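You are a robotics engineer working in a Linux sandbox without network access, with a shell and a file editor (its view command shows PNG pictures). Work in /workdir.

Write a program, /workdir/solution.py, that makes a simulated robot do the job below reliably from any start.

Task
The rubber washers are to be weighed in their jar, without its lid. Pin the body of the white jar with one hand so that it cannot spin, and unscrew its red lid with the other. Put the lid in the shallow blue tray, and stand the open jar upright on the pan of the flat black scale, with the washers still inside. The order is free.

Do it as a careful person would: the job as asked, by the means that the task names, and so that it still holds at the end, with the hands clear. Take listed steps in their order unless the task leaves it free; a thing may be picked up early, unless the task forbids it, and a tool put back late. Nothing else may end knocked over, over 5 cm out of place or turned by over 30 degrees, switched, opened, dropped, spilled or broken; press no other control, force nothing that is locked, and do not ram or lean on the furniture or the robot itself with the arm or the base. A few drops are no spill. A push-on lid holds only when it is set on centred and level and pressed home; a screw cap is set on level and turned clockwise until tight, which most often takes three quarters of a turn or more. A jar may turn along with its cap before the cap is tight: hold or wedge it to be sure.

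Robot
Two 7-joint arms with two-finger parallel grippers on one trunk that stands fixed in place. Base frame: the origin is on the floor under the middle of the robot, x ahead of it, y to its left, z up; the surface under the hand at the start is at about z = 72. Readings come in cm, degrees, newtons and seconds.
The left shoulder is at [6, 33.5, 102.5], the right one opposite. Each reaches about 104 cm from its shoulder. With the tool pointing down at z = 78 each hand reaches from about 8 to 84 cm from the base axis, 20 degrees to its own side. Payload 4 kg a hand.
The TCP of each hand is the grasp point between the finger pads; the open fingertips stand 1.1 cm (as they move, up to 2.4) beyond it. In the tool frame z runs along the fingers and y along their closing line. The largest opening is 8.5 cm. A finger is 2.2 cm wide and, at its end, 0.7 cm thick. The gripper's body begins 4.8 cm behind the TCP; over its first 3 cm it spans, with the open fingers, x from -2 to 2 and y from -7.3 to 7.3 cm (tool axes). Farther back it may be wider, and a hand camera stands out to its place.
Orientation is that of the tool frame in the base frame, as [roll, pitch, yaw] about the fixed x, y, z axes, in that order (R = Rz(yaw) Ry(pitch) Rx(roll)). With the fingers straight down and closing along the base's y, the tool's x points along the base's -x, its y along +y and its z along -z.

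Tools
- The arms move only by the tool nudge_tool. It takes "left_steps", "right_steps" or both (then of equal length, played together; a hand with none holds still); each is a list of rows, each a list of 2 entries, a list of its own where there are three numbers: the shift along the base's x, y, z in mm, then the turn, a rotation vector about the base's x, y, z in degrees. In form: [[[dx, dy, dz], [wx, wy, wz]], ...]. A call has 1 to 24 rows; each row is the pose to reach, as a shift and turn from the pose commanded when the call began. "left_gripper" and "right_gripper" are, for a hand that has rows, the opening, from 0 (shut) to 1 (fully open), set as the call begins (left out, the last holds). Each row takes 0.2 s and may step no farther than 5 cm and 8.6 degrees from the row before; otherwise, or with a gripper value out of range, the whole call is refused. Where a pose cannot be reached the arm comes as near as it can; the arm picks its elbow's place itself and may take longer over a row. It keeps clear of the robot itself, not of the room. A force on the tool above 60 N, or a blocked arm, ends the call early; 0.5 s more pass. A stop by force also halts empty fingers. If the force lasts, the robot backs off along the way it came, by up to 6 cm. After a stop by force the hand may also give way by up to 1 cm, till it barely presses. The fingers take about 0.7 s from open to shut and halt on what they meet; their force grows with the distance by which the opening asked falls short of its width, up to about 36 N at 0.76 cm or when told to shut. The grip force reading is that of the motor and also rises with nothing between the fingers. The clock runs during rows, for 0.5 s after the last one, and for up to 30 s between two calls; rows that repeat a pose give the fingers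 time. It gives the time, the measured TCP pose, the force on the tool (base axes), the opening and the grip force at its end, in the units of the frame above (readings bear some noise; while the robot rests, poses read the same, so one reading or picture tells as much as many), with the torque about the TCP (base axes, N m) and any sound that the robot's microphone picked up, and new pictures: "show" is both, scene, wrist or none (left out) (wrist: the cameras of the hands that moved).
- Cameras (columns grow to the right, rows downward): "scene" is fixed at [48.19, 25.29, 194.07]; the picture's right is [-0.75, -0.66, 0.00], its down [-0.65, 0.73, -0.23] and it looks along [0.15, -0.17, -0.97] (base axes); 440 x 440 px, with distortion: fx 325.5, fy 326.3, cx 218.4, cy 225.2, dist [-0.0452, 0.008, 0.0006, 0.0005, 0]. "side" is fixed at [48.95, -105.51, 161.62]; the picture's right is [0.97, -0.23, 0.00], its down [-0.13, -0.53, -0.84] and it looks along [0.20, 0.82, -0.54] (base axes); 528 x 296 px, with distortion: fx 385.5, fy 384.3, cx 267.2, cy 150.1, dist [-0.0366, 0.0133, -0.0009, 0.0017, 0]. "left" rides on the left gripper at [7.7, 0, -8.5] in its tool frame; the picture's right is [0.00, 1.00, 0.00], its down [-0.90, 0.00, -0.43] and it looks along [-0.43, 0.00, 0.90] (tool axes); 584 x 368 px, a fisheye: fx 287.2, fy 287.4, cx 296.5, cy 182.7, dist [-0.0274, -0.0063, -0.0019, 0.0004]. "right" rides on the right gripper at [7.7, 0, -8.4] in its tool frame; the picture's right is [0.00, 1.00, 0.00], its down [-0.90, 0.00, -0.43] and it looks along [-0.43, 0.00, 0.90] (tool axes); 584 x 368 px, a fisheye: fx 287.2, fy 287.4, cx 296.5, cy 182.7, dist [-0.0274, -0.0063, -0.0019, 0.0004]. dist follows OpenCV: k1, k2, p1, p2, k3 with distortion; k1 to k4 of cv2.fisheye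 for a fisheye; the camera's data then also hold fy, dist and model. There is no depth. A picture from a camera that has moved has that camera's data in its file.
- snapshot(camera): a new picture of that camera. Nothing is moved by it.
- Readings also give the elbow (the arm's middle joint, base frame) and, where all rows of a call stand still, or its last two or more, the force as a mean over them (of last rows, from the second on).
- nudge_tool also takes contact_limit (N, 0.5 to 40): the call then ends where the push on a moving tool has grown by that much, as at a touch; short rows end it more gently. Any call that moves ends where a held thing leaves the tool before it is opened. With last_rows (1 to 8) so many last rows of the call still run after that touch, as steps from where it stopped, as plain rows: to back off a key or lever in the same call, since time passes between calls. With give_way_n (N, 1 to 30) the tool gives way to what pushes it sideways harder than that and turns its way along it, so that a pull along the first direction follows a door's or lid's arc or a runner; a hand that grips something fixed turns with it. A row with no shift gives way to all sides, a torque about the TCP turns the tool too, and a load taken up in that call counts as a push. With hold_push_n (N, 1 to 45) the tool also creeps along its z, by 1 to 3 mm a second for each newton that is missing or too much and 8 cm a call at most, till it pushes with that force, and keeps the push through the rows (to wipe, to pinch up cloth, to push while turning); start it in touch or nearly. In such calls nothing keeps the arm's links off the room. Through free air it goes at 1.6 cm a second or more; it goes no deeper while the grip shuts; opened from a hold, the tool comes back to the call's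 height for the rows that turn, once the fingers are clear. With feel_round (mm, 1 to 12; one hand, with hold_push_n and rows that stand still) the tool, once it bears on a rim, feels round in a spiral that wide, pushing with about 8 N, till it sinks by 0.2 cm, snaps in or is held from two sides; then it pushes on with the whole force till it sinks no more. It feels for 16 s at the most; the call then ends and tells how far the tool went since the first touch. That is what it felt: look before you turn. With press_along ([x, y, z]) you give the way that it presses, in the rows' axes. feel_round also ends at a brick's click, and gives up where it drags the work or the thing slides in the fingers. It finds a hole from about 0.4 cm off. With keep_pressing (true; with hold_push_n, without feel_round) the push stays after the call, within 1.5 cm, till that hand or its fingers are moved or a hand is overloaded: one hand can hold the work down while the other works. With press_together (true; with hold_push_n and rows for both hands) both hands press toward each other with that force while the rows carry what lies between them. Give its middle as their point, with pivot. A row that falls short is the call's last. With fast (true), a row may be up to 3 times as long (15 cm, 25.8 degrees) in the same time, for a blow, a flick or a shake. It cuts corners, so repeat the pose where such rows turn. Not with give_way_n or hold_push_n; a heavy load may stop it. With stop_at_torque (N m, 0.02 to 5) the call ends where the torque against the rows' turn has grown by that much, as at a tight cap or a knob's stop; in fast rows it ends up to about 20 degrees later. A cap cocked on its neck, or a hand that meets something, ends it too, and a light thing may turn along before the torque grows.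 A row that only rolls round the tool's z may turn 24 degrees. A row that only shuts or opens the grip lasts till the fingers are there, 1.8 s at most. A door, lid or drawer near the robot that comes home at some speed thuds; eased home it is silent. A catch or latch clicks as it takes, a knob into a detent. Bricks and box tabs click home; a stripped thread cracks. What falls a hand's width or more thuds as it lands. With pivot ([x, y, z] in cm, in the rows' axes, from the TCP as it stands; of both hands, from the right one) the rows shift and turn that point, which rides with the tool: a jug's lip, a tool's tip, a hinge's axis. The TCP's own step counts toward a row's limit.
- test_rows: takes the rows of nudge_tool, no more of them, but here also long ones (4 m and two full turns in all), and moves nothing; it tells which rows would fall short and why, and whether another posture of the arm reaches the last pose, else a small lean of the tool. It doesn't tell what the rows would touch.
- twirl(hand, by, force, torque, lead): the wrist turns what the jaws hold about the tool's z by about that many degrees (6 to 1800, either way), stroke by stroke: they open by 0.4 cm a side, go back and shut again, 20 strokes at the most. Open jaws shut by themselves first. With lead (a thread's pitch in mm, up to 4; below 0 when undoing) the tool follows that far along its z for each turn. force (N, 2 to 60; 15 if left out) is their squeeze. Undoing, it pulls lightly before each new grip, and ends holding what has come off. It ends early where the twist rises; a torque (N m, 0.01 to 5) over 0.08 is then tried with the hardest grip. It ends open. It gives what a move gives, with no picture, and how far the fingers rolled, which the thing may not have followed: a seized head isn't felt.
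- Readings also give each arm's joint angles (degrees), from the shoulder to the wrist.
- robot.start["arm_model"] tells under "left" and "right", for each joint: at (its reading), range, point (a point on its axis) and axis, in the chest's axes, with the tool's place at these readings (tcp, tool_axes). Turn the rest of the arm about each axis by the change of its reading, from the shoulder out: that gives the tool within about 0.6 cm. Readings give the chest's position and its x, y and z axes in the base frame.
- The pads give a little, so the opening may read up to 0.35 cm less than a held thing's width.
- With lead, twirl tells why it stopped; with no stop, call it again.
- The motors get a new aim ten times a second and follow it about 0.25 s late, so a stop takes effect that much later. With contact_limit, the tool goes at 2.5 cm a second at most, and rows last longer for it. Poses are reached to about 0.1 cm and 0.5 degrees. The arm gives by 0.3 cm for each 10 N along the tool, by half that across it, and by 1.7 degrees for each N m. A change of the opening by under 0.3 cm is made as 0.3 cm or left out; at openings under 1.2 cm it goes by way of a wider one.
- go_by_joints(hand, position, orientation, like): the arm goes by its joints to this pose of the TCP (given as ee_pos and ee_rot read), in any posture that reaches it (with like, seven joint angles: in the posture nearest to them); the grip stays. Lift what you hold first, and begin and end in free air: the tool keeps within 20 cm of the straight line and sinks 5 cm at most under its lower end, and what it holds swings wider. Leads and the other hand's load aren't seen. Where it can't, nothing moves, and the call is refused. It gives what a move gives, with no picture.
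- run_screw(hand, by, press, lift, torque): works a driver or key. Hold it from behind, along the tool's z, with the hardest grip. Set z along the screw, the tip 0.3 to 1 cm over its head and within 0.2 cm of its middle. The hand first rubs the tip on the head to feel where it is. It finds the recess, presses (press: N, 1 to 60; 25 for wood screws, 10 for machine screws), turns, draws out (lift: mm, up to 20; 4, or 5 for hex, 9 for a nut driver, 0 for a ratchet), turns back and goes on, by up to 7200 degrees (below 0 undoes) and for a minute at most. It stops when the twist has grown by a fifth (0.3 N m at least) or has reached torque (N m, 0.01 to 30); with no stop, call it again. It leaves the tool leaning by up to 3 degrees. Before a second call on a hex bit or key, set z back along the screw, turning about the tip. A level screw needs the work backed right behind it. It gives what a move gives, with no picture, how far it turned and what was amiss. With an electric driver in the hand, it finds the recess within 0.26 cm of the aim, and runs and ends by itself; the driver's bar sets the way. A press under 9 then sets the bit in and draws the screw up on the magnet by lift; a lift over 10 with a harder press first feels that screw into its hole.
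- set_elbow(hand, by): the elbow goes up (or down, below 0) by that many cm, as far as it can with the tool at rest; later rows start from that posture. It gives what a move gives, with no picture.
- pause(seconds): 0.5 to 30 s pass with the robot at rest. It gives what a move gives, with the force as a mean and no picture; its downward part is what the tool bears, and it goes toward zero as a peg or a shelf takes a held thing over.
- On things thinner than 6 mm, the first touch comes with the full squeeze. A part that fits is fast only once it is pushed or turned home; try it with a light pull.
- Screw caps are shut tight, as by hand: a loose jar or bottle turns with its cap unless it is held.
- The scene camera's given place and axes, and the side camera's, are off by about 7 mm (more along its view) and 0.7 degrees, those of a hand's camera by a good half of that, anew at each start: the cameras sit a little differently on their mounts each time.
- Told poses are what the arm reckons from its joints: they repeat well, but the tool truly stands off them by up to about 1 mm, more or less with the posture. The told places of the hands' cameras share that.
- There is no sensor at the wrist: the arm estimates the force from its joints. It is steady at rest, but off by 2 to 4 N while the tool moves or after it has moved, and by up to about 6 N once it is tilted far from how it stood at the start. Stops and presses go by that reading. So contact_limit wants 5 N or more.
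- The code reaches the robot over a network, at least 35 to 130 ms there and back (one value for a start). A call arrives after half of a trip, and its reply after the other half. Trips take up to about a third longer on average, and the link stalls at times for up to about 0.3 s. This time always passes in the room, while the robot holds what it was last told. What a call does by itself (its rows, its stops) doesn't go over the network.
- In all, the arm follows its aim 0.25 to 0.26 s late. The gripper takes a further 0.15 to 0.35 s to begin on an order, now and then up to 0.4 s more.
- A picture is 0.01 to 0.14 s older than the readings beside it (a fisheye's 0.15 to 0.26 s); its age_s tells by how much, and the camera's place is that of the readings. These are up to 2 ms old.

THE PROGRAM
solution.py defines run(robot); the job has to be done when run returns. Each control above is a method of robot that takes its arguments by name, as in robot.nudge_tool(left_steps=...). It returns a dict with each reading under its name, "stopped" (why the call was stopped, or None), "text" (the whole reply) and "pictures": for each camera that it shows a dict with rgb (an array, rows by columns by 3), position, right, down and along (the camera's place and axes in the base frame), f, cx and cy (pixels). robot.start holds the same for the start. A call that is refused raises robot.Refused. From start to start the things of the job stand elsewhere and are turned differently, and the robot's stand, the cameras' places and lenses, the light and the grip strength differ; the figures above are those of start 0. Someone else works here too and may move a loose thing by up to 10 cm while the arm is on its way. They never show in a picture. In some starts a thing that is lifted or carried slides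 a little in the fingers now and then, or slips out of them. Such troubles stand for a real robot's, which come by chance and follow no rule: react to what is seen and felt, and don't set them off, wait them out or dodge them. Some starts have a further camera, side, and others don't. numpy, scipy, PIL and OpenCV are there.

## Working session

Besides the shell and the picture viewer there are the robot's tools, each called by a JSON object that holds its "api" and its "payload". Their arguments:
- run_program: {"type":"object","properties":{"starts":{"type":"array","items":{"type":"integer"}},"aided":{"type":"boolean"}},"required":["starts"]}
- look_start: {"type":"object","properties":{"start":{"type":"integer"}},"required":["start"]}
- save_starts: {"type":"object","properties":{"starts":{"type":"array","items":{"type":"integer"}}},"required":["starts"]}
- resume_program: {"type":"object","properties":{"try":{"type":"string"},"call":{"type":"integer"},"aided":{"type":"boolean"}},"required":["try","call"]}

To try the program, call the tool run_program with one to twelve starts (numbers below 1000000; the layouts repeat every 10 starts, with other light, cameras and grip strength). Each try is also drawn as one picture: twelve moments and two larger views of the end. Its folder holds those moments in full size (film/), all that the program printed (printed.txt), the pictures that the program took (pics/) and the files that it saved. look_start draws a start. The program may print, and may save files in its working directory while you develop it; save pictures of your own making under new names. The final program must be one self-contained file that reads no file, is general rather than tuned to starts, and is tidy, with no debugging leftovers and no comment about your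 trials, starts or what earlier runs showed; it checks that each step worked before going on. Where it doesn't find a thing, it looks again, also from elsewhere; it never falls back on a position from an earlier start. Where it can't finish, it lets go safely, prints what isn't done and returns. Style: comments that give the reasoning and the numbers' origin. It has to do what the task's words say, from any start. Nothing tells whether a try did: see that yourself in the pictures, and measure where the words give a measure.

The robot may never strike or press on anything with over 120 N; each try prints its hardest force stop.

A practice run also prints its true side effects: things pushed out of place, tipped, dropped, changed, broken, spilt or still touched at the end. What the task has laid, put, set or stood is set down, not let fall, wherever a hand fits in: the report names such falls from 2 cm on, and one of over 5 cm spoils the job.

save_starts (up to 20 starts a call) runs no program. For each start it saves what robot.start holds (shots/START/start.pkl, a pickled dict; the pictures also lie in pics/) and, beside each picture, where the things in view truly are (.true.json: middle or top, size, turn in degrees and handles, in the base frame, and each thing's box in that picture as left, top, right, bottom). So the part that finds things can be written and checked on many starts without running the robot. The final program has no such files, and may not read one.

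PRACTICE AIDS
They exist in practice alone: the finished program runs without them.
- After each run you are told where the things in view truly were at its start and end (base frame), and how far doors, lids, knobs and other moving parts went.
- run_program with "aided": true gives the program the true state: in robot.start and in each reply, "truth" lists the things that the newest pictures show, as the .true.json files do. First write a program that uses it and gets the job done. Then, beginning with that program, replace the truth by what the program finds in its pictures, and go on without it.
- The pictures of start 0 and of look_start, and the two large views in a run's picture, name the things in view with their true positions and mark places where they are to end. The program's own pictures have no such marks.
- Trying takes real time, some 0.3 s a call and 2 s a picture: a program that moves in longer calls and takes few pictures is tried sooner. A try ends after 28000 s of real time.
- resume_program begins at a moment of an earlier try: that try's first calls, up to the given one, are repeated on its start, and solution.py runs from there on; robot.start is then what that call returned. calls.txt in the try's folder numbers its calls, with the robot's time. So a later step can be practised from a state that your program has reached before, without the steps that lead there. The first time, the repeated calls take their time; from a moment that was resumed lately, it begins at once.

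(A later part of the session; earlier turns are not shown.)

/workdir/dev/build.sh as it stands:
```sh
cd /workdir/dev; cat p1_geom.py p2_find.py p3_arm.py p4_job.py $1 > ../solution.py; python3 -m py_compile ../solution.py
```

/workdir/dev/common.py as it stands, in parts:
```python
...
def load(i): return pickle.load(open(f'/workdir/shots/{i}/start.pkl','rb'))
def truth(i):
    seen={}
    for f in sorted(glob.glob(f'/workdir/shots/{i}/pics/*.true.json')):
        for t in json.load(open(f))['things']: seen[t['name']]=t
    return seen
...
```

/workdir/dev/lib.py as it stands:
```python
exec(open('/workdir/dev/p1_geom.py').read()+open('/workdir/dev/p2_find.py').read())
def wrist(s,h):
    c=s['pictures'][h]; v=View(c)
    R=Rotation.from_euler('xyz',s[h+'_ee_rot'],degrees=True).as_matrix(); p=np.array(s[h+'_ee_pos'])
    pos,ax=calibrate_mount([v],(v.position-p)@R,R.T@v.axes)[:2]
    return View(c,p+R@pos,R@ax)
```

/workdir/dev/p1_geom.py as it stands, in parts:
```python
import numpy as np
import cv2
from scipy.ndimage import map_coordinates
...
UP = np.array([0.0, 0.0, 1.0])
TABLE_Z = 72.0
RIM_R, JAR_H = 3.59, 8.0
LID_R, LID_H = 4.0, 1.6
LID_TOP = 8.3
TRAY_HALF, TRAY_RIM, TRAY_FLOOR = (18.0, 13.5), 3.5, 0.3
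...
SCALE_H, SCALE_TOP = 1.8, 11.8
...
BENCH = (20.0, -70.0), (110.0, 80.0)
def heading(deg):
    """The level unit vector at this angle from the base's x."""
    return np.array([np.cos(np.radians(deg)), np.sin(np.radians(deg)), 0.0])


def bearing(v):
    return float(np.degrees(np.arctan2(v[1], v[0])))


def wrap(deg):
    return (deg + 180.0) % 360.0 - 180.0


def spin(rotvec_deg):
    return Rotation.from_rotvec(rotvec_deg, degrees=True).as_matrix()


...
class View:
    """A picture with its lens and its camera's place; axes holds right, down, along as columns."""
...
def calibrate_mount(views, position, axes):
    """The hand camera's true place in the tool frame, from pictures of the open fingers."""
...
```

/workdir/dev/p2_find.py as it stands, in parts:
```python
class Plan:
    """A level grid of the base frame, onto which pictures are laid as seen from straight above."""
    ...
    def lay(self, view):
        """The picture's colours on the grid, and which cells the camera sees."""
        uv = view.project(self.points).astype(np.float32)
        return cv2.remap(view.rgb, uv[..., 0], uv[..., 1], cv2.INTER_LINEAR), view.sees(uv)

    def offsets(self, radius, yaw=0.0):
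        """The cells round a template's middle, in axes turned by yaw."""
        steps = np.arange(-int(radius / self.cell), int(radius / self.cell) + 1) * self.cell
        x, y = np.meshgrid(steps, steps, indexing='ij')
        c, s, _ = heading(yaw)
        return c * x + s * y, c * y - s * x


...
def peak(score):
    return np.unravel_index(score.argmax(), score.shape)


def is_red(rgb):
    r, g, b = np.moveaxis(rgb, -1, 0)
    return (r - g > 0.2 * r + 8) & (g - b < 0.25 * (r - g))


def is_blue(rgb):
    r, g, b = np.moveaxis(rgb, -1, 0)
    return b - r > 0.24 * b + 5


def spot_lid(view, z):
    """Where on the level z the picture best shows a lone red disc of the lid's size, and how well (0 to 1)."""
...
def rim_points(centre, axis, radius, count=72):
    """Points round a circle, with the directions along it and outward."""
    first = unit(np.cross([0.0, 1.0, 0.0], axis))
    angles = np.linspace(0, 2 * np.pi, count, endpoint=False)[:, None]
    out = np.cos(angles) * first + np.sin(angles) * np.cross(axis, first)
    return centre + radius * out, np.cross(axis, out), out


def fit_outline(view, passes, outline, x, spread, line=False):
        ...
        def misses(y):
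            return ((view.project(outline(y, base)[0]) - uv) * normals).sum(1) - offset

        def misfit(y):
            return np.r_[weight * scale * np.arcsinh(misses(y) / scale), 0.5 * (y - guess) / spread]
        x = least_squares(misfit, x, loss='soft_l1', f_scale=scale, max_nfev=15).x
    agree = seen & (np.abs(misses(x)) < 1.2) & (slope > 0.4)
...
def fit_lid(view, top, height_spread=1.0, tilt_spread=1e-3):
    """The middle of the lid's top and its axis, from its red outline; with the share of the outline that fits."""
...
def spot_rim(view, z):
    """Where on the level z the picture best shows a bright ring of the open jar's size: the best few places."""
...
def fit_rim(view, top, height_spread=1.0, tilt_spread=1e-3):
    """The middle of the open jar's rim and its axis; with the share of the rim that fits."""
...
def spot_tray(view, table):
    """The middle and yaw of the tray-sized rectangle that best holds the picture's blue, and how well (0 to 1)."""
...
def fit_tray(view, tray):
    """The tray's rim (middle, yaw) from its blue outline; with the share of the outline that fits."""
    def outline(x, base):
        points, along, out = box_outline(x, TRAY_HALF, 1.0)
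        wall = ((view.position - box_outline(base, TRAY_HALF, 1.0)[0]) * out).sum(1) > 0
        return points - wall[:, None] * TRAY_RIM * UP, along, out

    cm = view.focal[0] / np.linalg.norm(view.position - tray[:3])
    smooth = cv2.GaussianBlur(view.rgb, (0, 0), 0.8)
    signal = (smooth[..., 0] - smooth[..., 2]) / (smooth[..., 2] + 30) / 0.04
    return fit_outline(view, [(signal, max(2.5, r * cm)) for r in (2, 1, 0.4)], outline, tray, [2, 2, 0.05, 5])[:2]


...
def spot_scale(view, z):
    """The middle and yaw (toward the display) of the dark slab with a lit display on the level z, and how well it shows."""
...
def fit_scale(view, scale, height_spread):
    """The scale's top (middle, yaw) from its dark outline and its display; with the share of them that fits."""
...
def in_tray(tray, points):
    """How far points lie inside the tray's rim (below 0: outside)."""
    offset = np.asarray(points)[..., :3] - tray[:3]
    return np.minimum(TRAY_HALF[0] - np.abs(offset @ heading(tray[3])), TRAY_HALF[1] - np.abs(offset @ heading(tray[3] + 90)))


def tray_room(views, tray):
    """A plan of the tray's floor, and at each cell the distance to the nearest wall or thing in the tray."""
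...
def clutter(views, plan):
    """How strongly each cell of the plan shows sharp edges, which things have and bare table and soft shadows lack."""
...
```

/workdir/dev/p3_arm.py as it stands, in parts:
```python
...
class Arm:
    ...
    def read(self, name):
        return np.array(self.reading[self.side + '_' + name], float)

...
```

View /workdir/view/s.png

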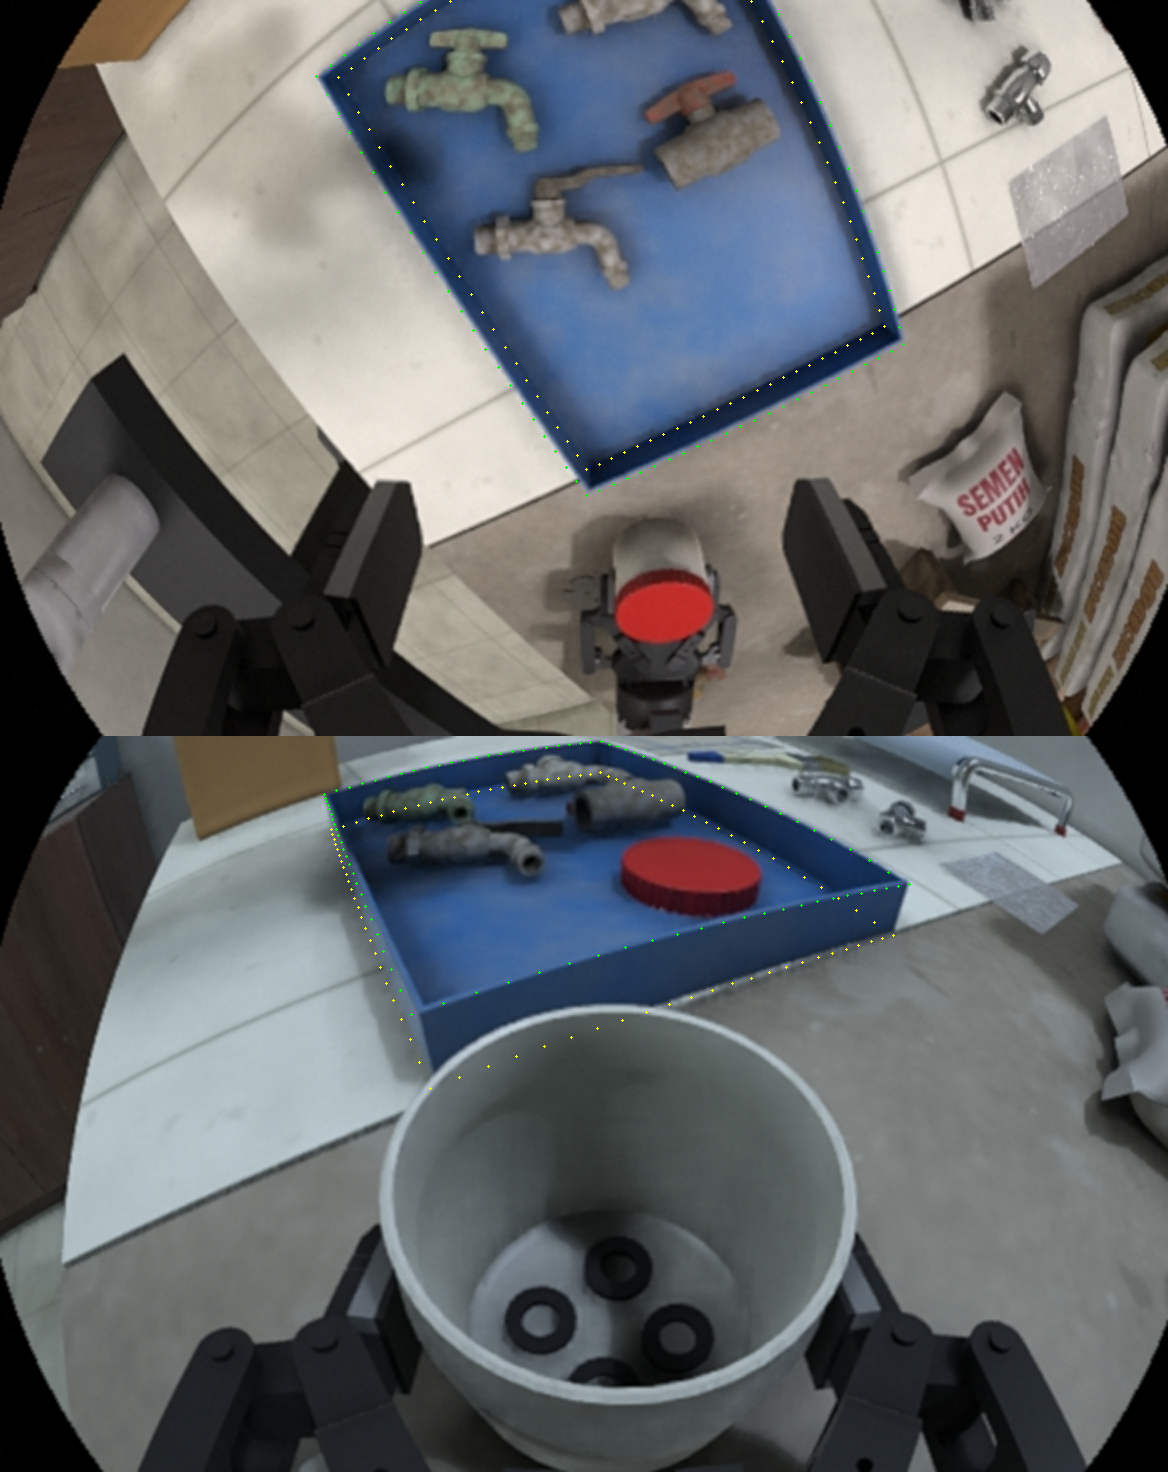

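```bash
cd /workdir/dev; cp p4_job.py old_job.py; python3 - <<'E'
s=open('p2_find.py').read()
s=s.replace('''            return np.r_[weight * scale * np.arcsinh(misses(y) / scale), 0.5 * (y - guess) / spread]
        x = least_squares(misfit, x, loss='soft_l1', f_scale=scale, max_nfev=15).x''','''            miss = misses(y) / scale
            return np.r_[weight * scale * np.sign(miss) * np.sqrt(np.log1p(miss ** 2)), 0.5 * (y - guess) / spread]
        x = least_squares(misfit, x, max_nfev=15).x''')
s=s.replace("outline, tray, [2, 2, 0.05, 5]","outline, tray, [2, 2, 0.01, 5]")
s+='''

def find_lid(view, levels, height_spread=0.01):
    """The middle of the lid's top, if the picture shows it at about one of these heights."""
    for z in levels:
        guess, score = spot_lid(view, z - 0.5)
        if score > 0.6:
            top, _, agree = fit_lid(view, np.r_[guess[:2], z], height_spread)
            note('lid', top, score, agree)
            if agree > 0.55:
                return top
    return None


def find_rim(view, levels, height_spread=0.01):
    """The middle of the open jar's rim, if the picture shows it upright at about one of these heights."""
    for z in levels:
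        guess, score = spot_rim(view, z)[0]
        if score > 0.62:
            top, axis, agree = fit_rim(view, guess, height_spread, 0.05)
            note('rim', top, axis, score, agree)
            if agree > 0.85:
                return top
    return None


def find_tray(view, table):
    guess, score = spot_tray(view, table)
    if score > 0.5:
        tray, agree = fit_tray(view, guess)
        note('tray', tray, score, agree)
        if agree > 0.55:
            return tray
    return None


def find_scale(view, table):
    for guess in spot_scale(view, table + SCALE_TOP):
        scale, agree = fit_scale(view, guess, 0.01)
        if agree > 0.58:
            note('scale', scale, agree)
            return scale
    return None
'''
open('p2_find.py','w').write(s)
E
cat > t_all.py <<'E'
from common import *
exec(open('lib.py').read())
note=lambda *a:None
from multiprocessing import Pool
def one(i):
    s=load(i); T=truth(i); o={}
    for c in ('scene','side','right','left'):
        v=View(s['pictures'][c]) if c in('scene','side') else wrist(s,c)
        l=find_lid(v,[80.3]); t=find_tray(v,72); sc=find_scale(v,72)
        pan=np.array(T['kitchen scale pan']['top'])
        o[c]=[np.nan if l is None else np.linalg.norm(l[:2]-T['washer jar']['centre'][:2]), np.nan if t is None else np.linalg.norm(t[:2]-T['stock tray']['centre'][:2]), np.nan if sc is None else np.linalg.norm((sc[:3]+PAN_AT*heading(sc[3])-pan)[:2])]
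    return o
PAN_AT=-1.8
if __name__=='__main__':
    R=Pool(8).map(one,range(40))
    for c in R[0]:
        a=np.array([r[c] for r in R]); print(c,'found',(~np.isnan(a)).sum(0),'mean',np.nanmean(a,0).round(2),'max',np.nanmax(a,0).round(2))
    print('none w/o side',[[i for i,r in enumerate(R) if all(np.isnan(r[c][k]) for c in('scene','left','right'))] for k in range(3)])
E
nproc; time OMP_NUM_THREADS=1 python3 t_all.py
```

```text
2
scene found [40 28 39] mean [1.25 1.35 1.26] max [2.38 2.48 2.31]
side found [40 28 37] mean [0.85 1.03 0.93] max [2.99 4.25 2.12]
right found [33 17 23] mean [0.21 0.46 0.37] max [0.45 0.79 0.64]
left found [31 14 20] mean [0.2  0.29 0.87] max [0.59 0.53 1.62]
none w/o side [[], [3, 5, 6, 14, 34], []]
real	3m17.567s
user	4m46.666s
sys	0m6.920s
```

```bash
cd /workdir/dev; cat > p3_arm.py <<'E'


class Unfinished(Exception):
    """A step that could not be done."""


def stance(yaw, lean):
    """Tool axes with the camera's side toward yaw and the hand leaning that way from upright (below 0: away)."""
    c, s, _ = heading(lean)
    x, z = c * heading(yaw) - s * UP, -s * heading(yaw) - c * UP
    return np.stack([x, np.cross(z, x), z], 1)


def turn_between(before, after):
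    return Rotation.from_matrix(after @ before.T).as_rotvec(degrees=True)


class Arm:
    """One arm, moved along straight lines between stances; it keeps book of the pose last commanded."""

    def __init__(self, robot, side, readings):
        self.robot, self.side, self.readings = robot, side, readings
        self.position, self.axes = self.pose()
        self.yaw, self.lean = bearing(self.axes[:, 0]), 0.0
        model = robot.start['arm_model'][side]
        self.shoulder = np.array(robot.start['chest position']) + model['point'][1]
        self.roll_sign = np.sign(model['axis'][6][2])
        told = View(robot.start['pictures'][side])
        self.told_mount = (told.position - self.position) @ self.axes, self.axes.T @ told.axes
        self.finger_views = []
        self.calibrate(told)

    def read(self, name):
        return np.array(self.readings[self.side + '_' + name], float)

    def pose(self):
        return self.read('ee_pos'), Rotation.from_euler('xyz', self.read('ee_rot'), degrees=True).as_matrix()

    def holds(self):
        return 7.5 < self.read('grip_width') < 8.25 and self.read('grip_force') > 10

    def calibrate(self, view):
        self.finger_views = self.finger_views[-3:] + [view]
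        self.mount = calibrate_mount(self.finger_views, *self.told_mount)

    def placed(self, picture):
        position, axes = self.pose()
        return View(picture, position + axes @ self.mount[0], axes @ self.mount[1])

    def rest(self):
        self.readings.update(self.robot.pause(seconds=0.5))

    def look(self):
        self.rest()
        picture = self.robot.snapshot(camera=self.side)['pictures'][self.side]
        if self.read('grip_width') > 8.4:
            self.calibrate(View(picture))
        return self.placed(picture)

    def aim(self, point, yaw, lean, distance):
        """The TCP's place from which the camera has the point in the clear part of its picture, at that distance."""
        axes = stance(yaw, lean)
        return point - axes @ (self.mount[0] + distance * self.mount[1] @ [0, -np.sin(0.23), np.cos(0.23)])

    def way_round(self, yaw):
        """The yaw, give or take full turns, that leaves the last joint nearest its middle."""
        roll = self.read('joint angles')[6]
        return min((self.yaw + wrap(yaw - self.yaw) + k for k in (-360, 0, 360)),
                   key=lambda y: abs(roll + self.roll_sign * (y - self.yaw)))

    def strain(self, position, yaw, lean):
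        """By how much the wrist would lie outside its comfortable range of distances from the shoulder."""
        stretch = np.linalg.norm(position - WRIST_BACK * stance(yaw, lean)[:, 2] - self.shoulder, axis=-1)
        return np.abs(stretch - np.clip(stretch, *WRIST_RANGE))

    def nudge(self, rows, **options):
        self.readings.update(self.robot.nudge_tool(**{self.side + '_steps': rows}, **options))
        return not self.readings['stopped']

    def grip(self, opening):
        self.nudge([[[0, 0, 0], [0, 0, 0]]], **{self.side + '_gripper': opening})

    def go(self, position=None, yaw=None, lean=None, step=3.0, **options):
        """Move straight to a stance, step cm a row. False if the call was stopped on the way."""
        begin = np.r_[self.position, self.yaw, self.lean, turn_between(stance(self.yaw, self.lean), self.axes)]
        end = np.r_[self.position if position is None else position,
                    self.yaw if yaw is None else yaw, self.lean if lean is None else lean, 0, 0, 0]

        def axes_at(p):
            return spin(p[5:]) @ stance(*p[3:5])
        turn = np.linalg.norm((end - begin)[3:5]) + np.linalg.norm(begin[5:])
        count = int(np.ceil(max(np.linalg.norm((end - begin)[:3]) / step, turn / 7.0, 1)))
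        path = np.linspace(begin, end, count + 1)
        for first in range(0, count, 24):
            part = path[first:first + 25]
            rows = [[(10 * (p[:3] - self.position)).tolist(), turn_between(self.axes, axes_at(p)).tolist()] for p in part[1:]]
            arrived, reached = self.nudge(rows, **options), part[-1]
            if not arrived:
                position, axes = self.pose()
                reached = min(np.linspace(part[0], part[-1], 200), key=lambda p: np.hypot(
                    np.linalg.norm(p[:3] - position), 0.1 * np.linalg.norm(turn_between(axes, axes_at(p)))))
            self.position, (self.yaw, self.lean), self.axes = reached[:3], reached[3:5], axes_at(reached)
            if not arrived:
                return False
        return True

    def fly(self, position=None, yaw=None, lean=None, **options):
        """Like go, in free air, where the measured pose must end on the commanded one; else the books are put right."""
        if not self.go(position, yaw, lean, **options):
            return False
        goal = self.position
        for attempt in range(3):
            position, axes = self.pose()
            shift, turn = np.linalg.norm(position - goal), np.linalg.norm(turn_between(axes, self.axes))
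            if shift < 0.25 and turn < 1.2:
                return True
            note('resync', shift, turn)
            self.position, self.axes = position, axes
            if attempt == 2 or shift > 3 or turn > 7 or not self.go(goal, step=1.0):
                return False

    def travel(self, position, yaw, lean, over):
        """Fly to a stance by way of the height over: up, round to the new yaw, and then there."""
        yaw = self.way_round(yaw)
        if self.position[2] < over:
            self.fly(np.r_[self.position[:2], over])
        if abs(yaw - self.yaw) > 90:
            self.fly(yaw=yaw, lean=0.0)
        if position[2] < over and np.linalg.norm((position - self.position)[:2]) > 12:
            self.fly(np.r_[position[:2], over], yaw, lean)
        return self.fly(position, yaw, lean)

    def lower(self, lowest):
        """Lower what is held till it bears on something; False if it meets nothing down to this height of the TCP."""
        stopped_at = np.inf
        for _ in range(6):
            if self.go(np.r_[self.position[:2], lowest], step=0.1, contact_limit=5) or not self.holds():
                return False
            height = self.pose()[0][2]
            if stopped_at - height < 0.05:
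                self.go(np.r_[self.position[:2], height])
                return True
            stopped_at = height
        return False
E
cat > p4_job.py <<'E'


WRIST_BACK, WRIST_RANGE = 31.0, (28.0, 68.0)
PIN_LEAN, PIN_HEIGHT, PIN_SHORT, PIN_YAW = -68.0, 4.3, 0.4, 60.0
LID_LEAN, HALF_STROKE = 25.0, 35.0
PAN_AT, STOOL_R = -1.8, 19.0
THING_H = 4.5
LOOKOUTS = {'left': ((48, 28, 20), (52, 36, 50), (50, 14, -40)), 'right': ((48, -22, 25), (52, -30, -15), (45, -25, 55))}
HAND = np.array([[x, side * y, z] for side in (-1, 0, 1) for x, y, z in (
    (-1.1, 5, 1.2), (1.1, 5, 1.2), (-1.1, 6, -2), (-2, 7.3, -5), (-2, 7.3, -8), (2, 7.3, -5), (-6.2, 3, -8), (-6.2, 3, -12),
    (10.4, 4, -8), (10.4, 4, -12), (-5, 5, -17), (-5, 5, -24), (-5, 5, -31))])


def flat(v):
    return np.linalg.norm(np.asarray(v)[..., :2], axis=-1)


def pan_of(scale):
    return scale[:3] + PAN_AT * heading(scale[3])


def grip_place(top, height, yaw):
    """The TCP's place for the side grip on a jar of this height, with its top there."""
    return top + (PIN_HEIGHT - height) * UP - PIN_SHORT * heading(yaw)


class Job:
    def __init__(self, robot):
        self.robot, self.table = robot, TABLE_Z
        readings = dict(robot.start)
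        self.left, self.right = Arm(robot, 'left', readings), Arm(robot, 'right', readings)
        self.fixed = [name for name in ('scene', 'side') if name in robot.start['pictures']]
        self.lid_laid = self.jar_stood = False

    def fixed_views(self):
        for name in self.fixed:
            yield View(self.robot.snapshot(camera=name)['pictures'][name])

    def new_views(self, arm, fixed):
        yield arm.look()
        for x, y, yaw in LOOKOUTS[arm.side]:
            yield from self.fixed_views() if fixed else ()
            arm.travel(np.array([x, y, self.table + 36]), yaw, -35, self.table + 28)
            yield arm.look()

    def search(self, name, find, arm, views=(), fixed=True):
        for view in chain(views, self.new_views(arm, fixed)):
            found = find(view)
            if found is not None:
                return found
        raise Unfinished(name + ' is not to be seen')

    def survey(self):
        pictures = self.robot.start['pictures']
        views = [arm.placed(pictures[arm.side]) for arm in (self.right, self.left)] + [View(pictures[n]) for n in self.fixed]
        self.jar = self.search('the jar', lambda v: find_lid(v, [self.table + LID_TOP]), self.right, views)
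        self.scale = self.search('the scale', lambda v: find_scale(v, self.table), self.right, views[::-1])
        self.survey_tray(views[::-1])
        self.plan = Plan(*BENCH, self.table + 0.5, 0.4)
        self.things = (clutter(views + self.tray_views, self.plan) > 0.11) & (flat(self.plan.points - self.jar) > 7)
        note('things', self.things.mean())

    def survey_tray(self, views=()):
        left = self.left
        tray, self.tray_views = self.search('the tray', lambda v: find_tray(v, self.table), left, views), []
        for turn in (0, 45, -35, 0):
            yaw = bearing(tray[:3] - left.shoulder) + turn
            left.travel(left.aim(tray[:3], yaw, -25, 45), yaw, -25, self.table + 28)
            view = left.look()
            seen = find_tray(view, self.table)
            if seen is None:
                tray = self.search('the tray', lambda v: find_tray(v, self.table), left)
                continue
            self.tray_views = [view] + (self.tray_views if flat(seen - tray) < 1.5 else [])
            self.tray = tray = seen
            self.floor, self.room = tray_room(self.tray_views, tray)
            note('room', self.room.max())
            if self.room.max() > LID_R + 2.5:
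                return
        if not self.tray_views or self.room.max() < LID_R + 0.5:
            raise Unfinished('no room for the lid is seen in the tray')

    def heights(self, points):
        """How high things may stand above the table at these places."""
        height = np.where(in_tray(self.tray, points) > -1, self.room[self.floor.cells(points)] < 1, self.things[self.plan.cells(points)])
        return np.where(flat(points - pan_of(self.scale)) < STOOL_R, SCALE_TOP, THING_H * height)

    def cramped(self, points):
        """By how much points (..., n, 3) come closer than 1 cm to what stands on the table, summed over the n."""
        height = self.heights(points)
        return (np.clip(self.table + height + 1 - points[..., 2], 0, 3) * (height > 0)).sum(-1)

    def awkward(self, arm, position, yaw, lean):
        return self.cramped(position[..., None, :] + HAND @ stance(yaw, lean).T) + 5 * arm.strain(position, yaw, lean)

    def find_jar(self, view, opened, height_spread=0.01):
        if opened:
            return find_rim(view, [self.table + JAR_H + z for z in (0, SCALE_TOP, SCALE_TOP - SCALE_H)], height_spread)
        return find_lid(view, [self.table + LID_TOP], height_spread)

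    def close_in(self, opened, yaw):
        right, height = self.right, JAR_H if opened else LID_TOP
        for back, up, leeway in ((9, 12, 3), (5.5, 4, 1), (0, 0, 0.5)):
            position = grip_place(self.jar, height, yaw) - back * heading(yaw) + up * UP
            if back == 9:
                arrived = right.travel(position, yaw, PIN_LEAN, position[2] + 6 * (flat(position - right.position) > 12))
            else:
                arrived = right.fly(position, step=2 if back else 0.5, **({} if back else {'contact_limit': 8}))
            seen = self.find_jar(right.look(), opened, 1.0)
            if not arrived or seen is None or np.linalg.norm(seen - self.jar) > leeway:
                return False
            self.jar = seen if back else self.jar
        return True

    def leave_jar(self):
        right = self.right
        right.grip(1)
        right.go(right.position - 5.5 * heading(right.yaw) + 4 * UP, step=0.7)
        right.fly(right.position - 3.5 * heading(right.yaw) + 8 * UP)

    def seek_jar(self, opened):
        self.jar = self.search('the jar', lambda v: self.find_jar(v, opened, 1.0 if v.fisheye else 0.01), self.right, fixed=not opened)

    def grip_jar(self, opened):
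        right, height = self.right, JAR_H if opened else LID_TOP
        for _ in range(6):
            best = bearing(self.jar - right.shoulder) if opened else PIN_YAW
            yaw = min(np.arange(-40.0, 91, 5), key=lambda y: 0.2 * abs(y - best) + sum(
                self.awkward(right, grip_place(self.jar, height, y) + back * (0.73 * UP - heading(y)), y, PIN_LEAN) for back in (0, 3)))
            note('grip yaw', yaw)
            if self.close_in(opened, yaw):
                right.grip(0)
                if right.holds():
                    return
            self.leave_jar()
            self.seek_jar(opened)
        raise Unfinished('the jar could not be gripped')

    def work_place(self):
        tops = Plan(self.jar[:2] - 30, self.jar[:2] + 30, self.jar[2], 1.0).points
        foot = np.concatenate([rim_points(-LID_TOP * UP, UP, r, n)[0] for r, n in ((1.5, 4), (4.5, 12))])
        cost = (flat(tops - self.jar) + self.cramped(tops[..., None, :] + foot)
                + self.awkward(self.right, grip_place(tops, LID_TOP, PIN_YAW), PIN_YAW, PIN_LEAN)
                + sum(self.awkward(self.left, tops, PIN_YAW + turn, LID_LEAN) for turn in (-HALF_STROKE, HALF_STROKE))
                + sum(5 * np.maximum(in_tray(self.tray, self.jar + share * (tops - self.jar)) + 7, 0) for share in (0.33, 0.67, 1)))
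        return tops[peak(-cost)]

    def pin_jar(self):
        right = self.right
        for _ in range(5):
            self.grip_jar(False)
            self.table = self.jar[2] - LID_TOP
            place = self.work_place()
            note('work place', place)
            if flat(place - self.jar) > 2.5 or abs(wrap(right.yaw - PIN_YAW)) > 1:
                goal = grip_place(place, LID_TOP, PIN_YAW)
                if right.go(right.position + 1.2 * UP, step=0.5) and right.go(goal + 1.2 * UP, right.way_round(PIN_YAW), step=1.5):
                    right.lower(goal[2] - 0.8)
            top = self.find_jar(right.look(), False, 1.0)
            if right.holds() and top is not None and np.linalg.norm(grip_place(top, LID_TOP, PIN_YAW) - right.pose()[0]) < 0.4 \
                    and abs(top[2] - self.table - LID_TOP) < 0.3:
                self.jar = top
                return
            note('regrip')
            self.leave_jar()
            self.seek_jar(False)
        raise Unfinished('the jar could not be pinned')

    def grip_lid(self, top, yaw, aside):
        """Grip the lid from above; the hand ends 2.2 cm over it, open, if that fails."""
        left = self.left
        left.fly(top + 2.2 * UP, yaw, LID_LEAN)
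        seen, _, agree = fit_lid(left.look(), top, 1.0)
        note('grip lid', seen, agree)
        if agree < 0.55 or flat(seen - top) > 1.5:
            return False
        if left.go(seen + aside * heading(yaw + 90), step=0.4, contact_limit=8) and left.pose()[0][2] < seen[2] + 0.25:
            left.grip(0)
            if left.holds():
                return True
            left.grip(1)
        left.go(top + 2.2 * UP, step=1)
        return False

    def lid_comes_off(self):
        left, right = self.left, self.right
        start, level = left.position, right.pose()[0][2]
        for lift in (0.6, 2.2):
            arrived = left.go(start + lift * UP, step=0.3, **({'contact_limit': 8} if lift > 1 else {}))
            left.rest()
            note('pull', right.pose()[0][2] - level)
            if not arrived or not left.holds() or right.pose()[0][2] > level + 0.08:
                if left.holds():
                    left.go(start, step=0.5)
                return False
        return True

    def unscrew(self):
        left, misses = self.left, 0
        left.travel(self.jar + 6 * heading(PIN_YAW) + 12 * UP, PIN_YAW, LID_LEAN, self.table + 22)
        middle = left.yaw
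        for _ in range(16):
            top = find_lid(left.look(), [self.jar[2]], 1.0) if misses or _ == 0 else top
            if top is None or flat(top - self.jar) > 3:
                return
            if not self.grip_lid(top, middle - HALF_STROKE, (0, 0.25, -0.25)[misses % 3]):
                misses += 1
                continue
            top = left.position
            left.go(left.position + 0.07 * UP, middle + HALF_STROKE)
            if self.lid_comes_off():
                left.go(left.position + 11 * heading(PIN_YAW), step=1.5)
                return
            left.grip(1)
            left.go(top + 2.3 * UP, step=1)
        raise Unfinished('the lid does not come off')

    def lid_yaw(self, top):
        left = self.left
        return left.way_round(min(np.arange(-90.0, 131, 10), key=lambda y: self.awkward(left, top, y, LID_LEAN) + 0.02 * abs(y - PIN_YAW)
                                  + 3 * max(22 - flat(top + 15 * heading(y) - self.right.position), 0)))

    def lay_lid(self):
        left = self.left
        for attempt in range(4):
            spot = self.floor.points[peak(cv2.GaussianBlur(self.room, (0, 0), 3))]
            spot[2] = self.table + TRAY_FLOOR
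            yaw, carry = self.lid_yaw(spot + LID_H * UP), self.table + THING_H + 1.5 + LID_H
            note('lid place', spot, wrap(yaw))
            for position in (np.r_[left.position[:2], max(carry, left.position[2])], np.r_[spot[:2], max(carry, left.position[2])], np.r_[spot[:2], carry]):
                if left.holds():
                    left.fly(position, yaw, LID_LEAN, step=2)
            view = left.look()
            if not left.holds():
                return
            landing = Plan(spot[:2] - 5, spot[:2] + 5, spot[2], 0.25)
            rgb, seen = landing.lay(view)
            rgb = rgb[seen & (flat(landing.points - spot) < LID_R + 0.5)]
            note('landing', is_blue(rgb).mean(), is_red(rgb).mean())
            list(self.fixed_views())
            if (is_blue(rgb) | is_red(rgb)).mean() > 0.9 or attempt > 1:
                left.go(spot + (LID_H + 0.8) * UP, step=0.5, contact_limit=6)
                if left.lower(spot[2] + LID_H - 0.8) and left.position[2] < spot[2] + LID_H + 1.5:
                    left.grip(1)
                    left.go(left.position + 7 * UP, step=1)
                    top = find_lid(left.look(), [spot[2] + LID_H], 1.0)
                    self.lid_laid = top is not None and in_tray(self.tray, top) > LID_R - 0.5 and top[2] < spot[2] + LID_H + 0.8
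                    return
            if not left.holds():
                return
            self.survey_tray()

    def view_scale(self):
        right = self.right
        for turn, distance in ((15, 30), (40, 28), (-10, 33)):
            pan = pan_of(self.scale)
            toward = bearing(pan - right.position) if flat(pan - right.position) > 20 else wrap(right.yaw)
            position = pan + (PIN_HEIGHT + 2) * UP - distance * heading(toward)
            right.fly(np.r_[right.position[:2], max(right.position[2], self.table + PIN_HEIGHT + THING_H)], step=1)
            right.fly(position, right.way_round(toward + turn), step=1.5)
            view = right.look()
            if not right.holds():
                return
            seen = find_scale(view, self.table)
            if seen is not None:
                self.scale = seen
                return
        self.scale = self.search('the scale', lambda v: find_scale(v, self.table), self.left)

    def stand_jar(self):
        right = self.right
        for _ in range(6):
            if not right.holds():
                self.leave_jar()
                self.seek_jar(True)
                self.grip_jar(True)
            self.view_scale()
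            pan = pan_of(self.scale)
            yaw = right.way_round(bearing(pan - right.shoulder))
            goal = grip_place(pan + JAR_H * UP, JAR_H, yaw)
            if not (right.holds() and right.fly(goal + 2 * UP, yaw, step=1.5)):
                continue
            note('in hand', *fit_rim(right.look(), pan + (JAR_H + 2) * UP, 1.0, 0.1), pan)
            seen = [find_scale(view, self.table) for view in self.fixed_views()]
            right.go(goal + 0.8 * UP, step=0.5, contact_limit=6)
            if not right.lower(goal[2] - 1.0):
                continue
            self.leave_jar()
            top = find_rim(right.look(), [pan[2] + JAR_H], 1.0)
            if top is not None and flat(top - pan) < 2.5:
                self.jar_stood = True
                return
        raise Unfinished('the jar does not stand on the scale')

    def do(self):
        self.survey()
        self.pin_jar()
        self.unscrew()
        self.lay_lid()
        if not self.lid_laid:
            self.left.grip(1)
        self.left.fly(np.r_[self.left.position[:2], self.table + 26], lean=0)
        self.left.look()
        list(self.fixed_views())
        self.stand_jar()
        print('laid', self.lid_laid, 'stood', self.jar_stood)


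def run(robot):
    Job(robot).do()
E
python3 - <<'E'
s=open('p2_find.py').read()
s=s.replace('''    def offsets(self''','''    def cells(self, points):
        """The indices of the cells nearest to points."""
        index = np.rint((points[..., :2] - self.low) / self.cell).astype(int)
        return tuple(np.moveaxis(np.clip(index, 0, np.array(self.points.shape[:2]) - 1), -1, 0))

    def offsets(self''')
open('p2_find.py','w').write(s)
s=open('p1_geom.py').read()
s=s.replace("import numpy as np\n","from itertools import chain\n\nimport numpy as np\n",1)
open('p1_geom.py','w').write(s)
E
sh build.sh p9_debug.py
```

```text
(no output)
```

{"api": "run_program", "payload": {"starts": [9,0,7], "aided": true}}

```text
start 9: the program ran to its end; ended at 35 s after 26 calls; force stops 0; side effects: none; picture: runs/011_start9/film.png
truly, at the start (base frame, cm): washer jar middle [64.0, 0.0, 76.0], turned -70.0 degrees; washer jar lid middle [64.0, 0.0, 79.5], turned -70.0 degrees; stock tray middle [70.9, 28.6, 73.7], turned 85.0 degrees; kitchen scale pan top [80.8, -31.0, 83.8], turned -90.0 degrees; kitchen scale tare button middle [70.4, -36.5, 83.9], slid to -0.0 (shut 0.0, open 0.2); brass tap middle [49.3, -20.2, 73.4], turned -91.0 degrees; brass tap handle middle [53.4, -20.1, 73.0], turned to 0.0 degrees (shut 0.0, open 90.0); kitchen scale middle [79.0, -31.0, 82.9], turned -90.0 degrees; round-knob tap handle middle [62.9, 14.2, 73.7], turned to 0.0 degrees (shut 0.0, open 90.0); round-knob tap middle [63.7, 18.4, 73.7], turned 167.0 degrees; ball valve handle middle [64.4, 25.1, 73.3], turned to 0.0 degrees (shut 0.0, open 90.0); ball valve middle [64.6, 28.1, 74.1], turned 176.0 degrees; wooden footstool middle [80.8, -31.5, 77.0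], turned -55.0 degrees
truly, at the end (base frame, cm): washer jar middle [64.0, 0.0, 76.0], turned -70.0 degrees; washer jar lid middle [64.0, 0.0, 79.5], turned -70.0 degrees; stock tray middle [70.9, 28.6, 73.7], turned 85.0 degrees; kitchen scale pan top [80.8, -31.0, 83.8], turned -90.0 degrees; kitchen scale tare button middle [70.4, -36.5, 83.9], slid to -0.0 (shut 0.0, open 0.2); brass tap middle [49.3, -20.2, 73.4], turned -91.0 degrees; ball valve middle [64.6, 28.1, 74.1], turned 176.0 degrees; brass tap handle middle [53.4, -20.1, 73.0], turned to 0.0 degrees (shut 0.0, open 90.0); ball valve handle middle [64.4, 25.1, 73.3], turned to 0.0 degrees (shut 0.0, open 90.0); round-knob tap middle [63.7, 18.4, 73.7], turned 167.0 degrees; round-knob tap handle middle [62.9, 14.2, 73.7], turned to 0.0 degrees (shut 0.0, open 90.0); black-lever tap handle middle [73.5, 25.7, 73.2], turned to 0.0 degrees (shut 0.0, open 90.0); kitchen scale middle [79.0, -31.0, 82.9], turned -90.0 degrees; black-lever tap middle [77.3, 28.5, 73.6], turned 149.0 degrees; tee-handled tap middle [76.5, 17.2, 73.8], turned 140.0 degrees; tee-handled tap handle middle [74.0, 14.0, 73.5], turned to 0.0 degrees (shut 0.0, open 90.0)
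truly, parts that move: kitchen scale tare button slides from 0 (shut) to 2 (open) mm: -0 at the start, -0 to -0 on the way, -0 at the end; brass tap handle turns from 0 (shut) to 90 (open) degrees: 0 at the start, 0 to 0 on the way, 0 at the end; round-knob tap handle turns from 0 (shut) to 90 (open) degrees: 0 at the start, 0 to 0 on the way, 0 at the end; ball valve handle turns from 0 (shut) to 90 (open) degrees: 0 at the start, 0 to 0 on the way, 0 at the end; black-lever tap handle turns from 0 (shut) to 90 (open) degrees: 0 at the start, 0 to 0 on the way, 0 at the end; tee-handled tap handle turns from 0 (shut) to 90 (open) degrees: 0 at the start, 0 to 0 on the way, 0 at the end
CRASH   ~~~~~~~~~~~^^
  File "solution.py", line 661, in survey
    self.survey_tray(views[::-1])
    ~~~~~~~~~~~~~~~~^^^^^^^^^^^^^
  File "solution.py", line 684, in survey_tray
    raise Unfinished('no room for the lid is seen in the tray')
<run_path>.Unfinished: no room for the lid is seen in the tray

start 0: the program ran to its end; ended at 137 s after 101 calls; force stops 0; side effects: none; picture: runs/011_start0/film.png
truly, at the start (base frame, cm): washer jar middle [69.0, 0.0, 76.0], turned -70.0 degrees; washer jar lid middle [69.0, 0.0, 79.5], turned -70.0 degrees; stock tray middle [68.4, 41.7, 73.7], turned 50.0 degrees; kitchen scale pan top [85.8, -31.0, 83.8], turned -90.0 degrees; brass tap middle [54.3, -20.2, 73.4], turned -91.0 degrees; brass tap handle middle [58.4, -20.1, 73.0], turned to 0.0 degrees (shut 0.0, open 90.0); round-knob tap handle middle [53.5, 34.6, 73.7], turned to 0.0 degrees (shut 0.0, open 90.0); tee-handled tap handle middle [62.5, 28.0, 73.5], turned to 0.0 degrees (shut 0.0, open 90.0); round-knob tap middle [56.7, 37.5, 73.7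], turned 132.0 degrees; tee-handled tap middle [66.4, 29.2, 73.8], turned 105.0 degrees
truly, at the end (base frame, cm): washer jar middle [57.1, 3.1, 76.3], turned -69.0 degrees; washer jar lid middle [57.3, 3.4, 79.8], turned -69.0 degrees; stock tray middle [68.4, 41.7, 73.7], turned 50.0 degrees; kitchen scale pan top [85.8, -31.0, 83.8], turned -90.0 degrees; brass tap middle [54.3, -20.2, 73.4], turned -91.0 degrees; brass tap handle middle [58.4, -20.1, 73.0], turned to 0.0 degrees (shut 0.0, open 90.0); round-knob tap middle [56.7, 37.5, 73.7], turned 132.0 degrees; round-knob tap handle middle [53.5, 34.6, 73.7], turned to 0.0 degrees (shut 0.0, open 90.0); ball valve middle [63.0, 44.9, 74.1], turned 141.0 degrees; ball valve handle middle [61.1, 42.6, 73.3], turned to 0.0 degrees (shut 0.0, open 90.0); tee-handled tap handle middle [62.5, 28.0, 73.5], turned to 0.0 degrees (shut 0.0, open 90.0); black-lever tap handle middle [68.9, 37.8, 73.2], turned to 0.0 degrees (shut 0.0, open 90.0); tee-handled tap middle [66.4, 29.2, 73.8], turned 105.0 degrees; kitchen scale tare button middle [75.4, -36.5, 83.9], slid to -0.0 (shut 0.0, open 0.2); black-lever tap middle [73.6, 37.9, 73.6], turned 114.0 degrees; kitchen scale middle [84.0, -31.0, 82.9], turned -90.0 degrees
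truly, parts that move: brass tap handle turns from 0 (shut) to 90 (open) degrees: 0 at the start, 0 to 0 on the way, 0 at the end; round-knob tap handle turns from 0 (shut) to 90 (open) degrees: 0 at the start, 0 to 0 on the way, 0 at the end; tee-handled tap handle turns from 0 (shut) to 90 (open) degrees: 0 at the start, 0 to 0 on the way, 0 at the end; ball valve handle turns from 0 (shut) to 90 (open) degrees: 0 at the start, 0 to 0 on the way, 0 at the end; black-lever tap handle turns from 0 (shut) to 90 (open) degrees: 0 at the start, 0 to 0 on the way, 0 at the end; kitchen scale tare button slides from 0 (shut) to 2 (open) mm: -0 at the start, -0 to -0 on the way, -0 at the end
CRASH y", line 900, in do
    self.pin_jar()
    ~~~~~~~~~~~~^^
  File "solution.py", line 754, in pin_jar
    self.grip_jar(False)
    ~~~~~~~~~~~~~^^^^^^^
  File "solution.py", line 740, in grip_jar
    raise Unfinished('the jar could not be gripped')
<run_path>.Unfinished: the jar could not be gripped

start 7: the program ran to its end; ended at 173 s after 110 calls; force stops 0; side effects: none; picture: runs/011_start7/film.png
truly, at the start (base frame, cm): washer jar middle [64.0, 5.0, 76.0], turned -70.0 degrees; washer jar lid middle [64.0, 5.0, 79.5], turned -70.0 degrees; stock tray middle [58.0, 36.3, 73.7], turned -5.0 degrees; kitchen scale pan top [80.8, -26.0, 83.8], turned -90.0 degrees; brass tap middle [49.3, -15.2, 73.4], turned -91.0 degrees; brass tap handle middle [53.4, -15.1, 73.0], turned to 0.0 degrees (shut 0.0, open 90.0); tee-handled tap middle [46.6, 30.7, 73.8], turned 50.0 degrees; tee-handled tap handle middle [43.4, 33.3, 73.5], turned to 0.0 degrees (shut 0.0, open 90.0); kitchen scale tare button middle [70.4, -31.5, 83.9], slid to -0.0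 (shut 0.0, open 0.2); black-lever tap middle [57.9, 29.9, 73.6], turned 59.0 degrees; black-lever tap handle middle [55.1, 33.7, 73.2], turned to 0.0 degrees (shut 0.0, open 90.0); round-knob tap middle [47.9, 43.5, 73.7], turned 77.0 degrees; round-knob tap handle middle [43.6, 44.3, 73.7], turned to 0.0 degrees (shut 0.0, open 90.0)
truly, at the end (base frame, cm): washer jar middle [80.8, -25.7, 87.8], turned -124.0 degrees; washer jar lid middle [68.1, 39.9, 73.1], turned -166.0 degrees; stock tray middle [58.0, 36.3, 73.7], turned -5.0 degrees; kitchen scale pan top [80.8, -26.0, 83.8], turned -90.0 degrees; kitchen scale tare button middle [70.4, -31.5, 83.9], slid to -0.0 (shut 0.0, open 0.2); rubber washer middle [79.2, -24.8, 84.3], turned -124.0 degrees; rubber washer middle [79.8, -27.2, 84.3], turned -124.0 degrees; kitchen scale middle [79.0, -26.0, 82.9], turned -90.0 degrees; rubber washer middle [81.7, -24.1, 84.3], turned -124.0 degrees; rubber washer middle [82.3, -26.6, 84.3], turned -124.0 degrees; wooden footstool middle [80.8, -26.5, 77.0], turned -55.0 degrees; ball valve middle [57.5, 42.6, 74.1], turned 86.0 degrees; ball valve handle middle [54.5, 42.8, 73.3], turned to 0.0 degrees (shut 0.0, open 90.0); black-lever tap middle [57.9, 29.9, 73.6], turned 59.0 degrees; black-lever tap handle middle [55.1, 33.7, 73.2], turned to 0.0 degrees (shut 0.0, open 90.0); round-knob tap middle [47.9, 43.5, 73.7], turned 77.0 degrees
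truly, parts that move: brass tap handle turns from 0 (shut) to 90 (open) degrees: 0 at the start, 0 to 0 on the way, 0 at the end; tee-handled tap handle turns from 0 (shut) to 90 (open) degrees: 0 at the start, 0 to 0 on the way, 0 at the end; kitchen scale tare button slides from 0 (shut) to 2 (open) mm: -0 at the start, -0 to -0 on the way, -0 at the end; black-lever tap handle turns from 0 (shut) to 90 (open) degrees: 0 at the start, 0 to 0 on the way, 0 at the end; round-knob tap handle turns from 0 (shut) to 90 (open) degrees: 0 at the start, 0 to 0 on the way, 0 at the end; ball valve handle turns from 0 (shut) to 90 (open) degrees: 0 at the start, 0 to 0 on the way, 0 at the end
laid True stood True
```

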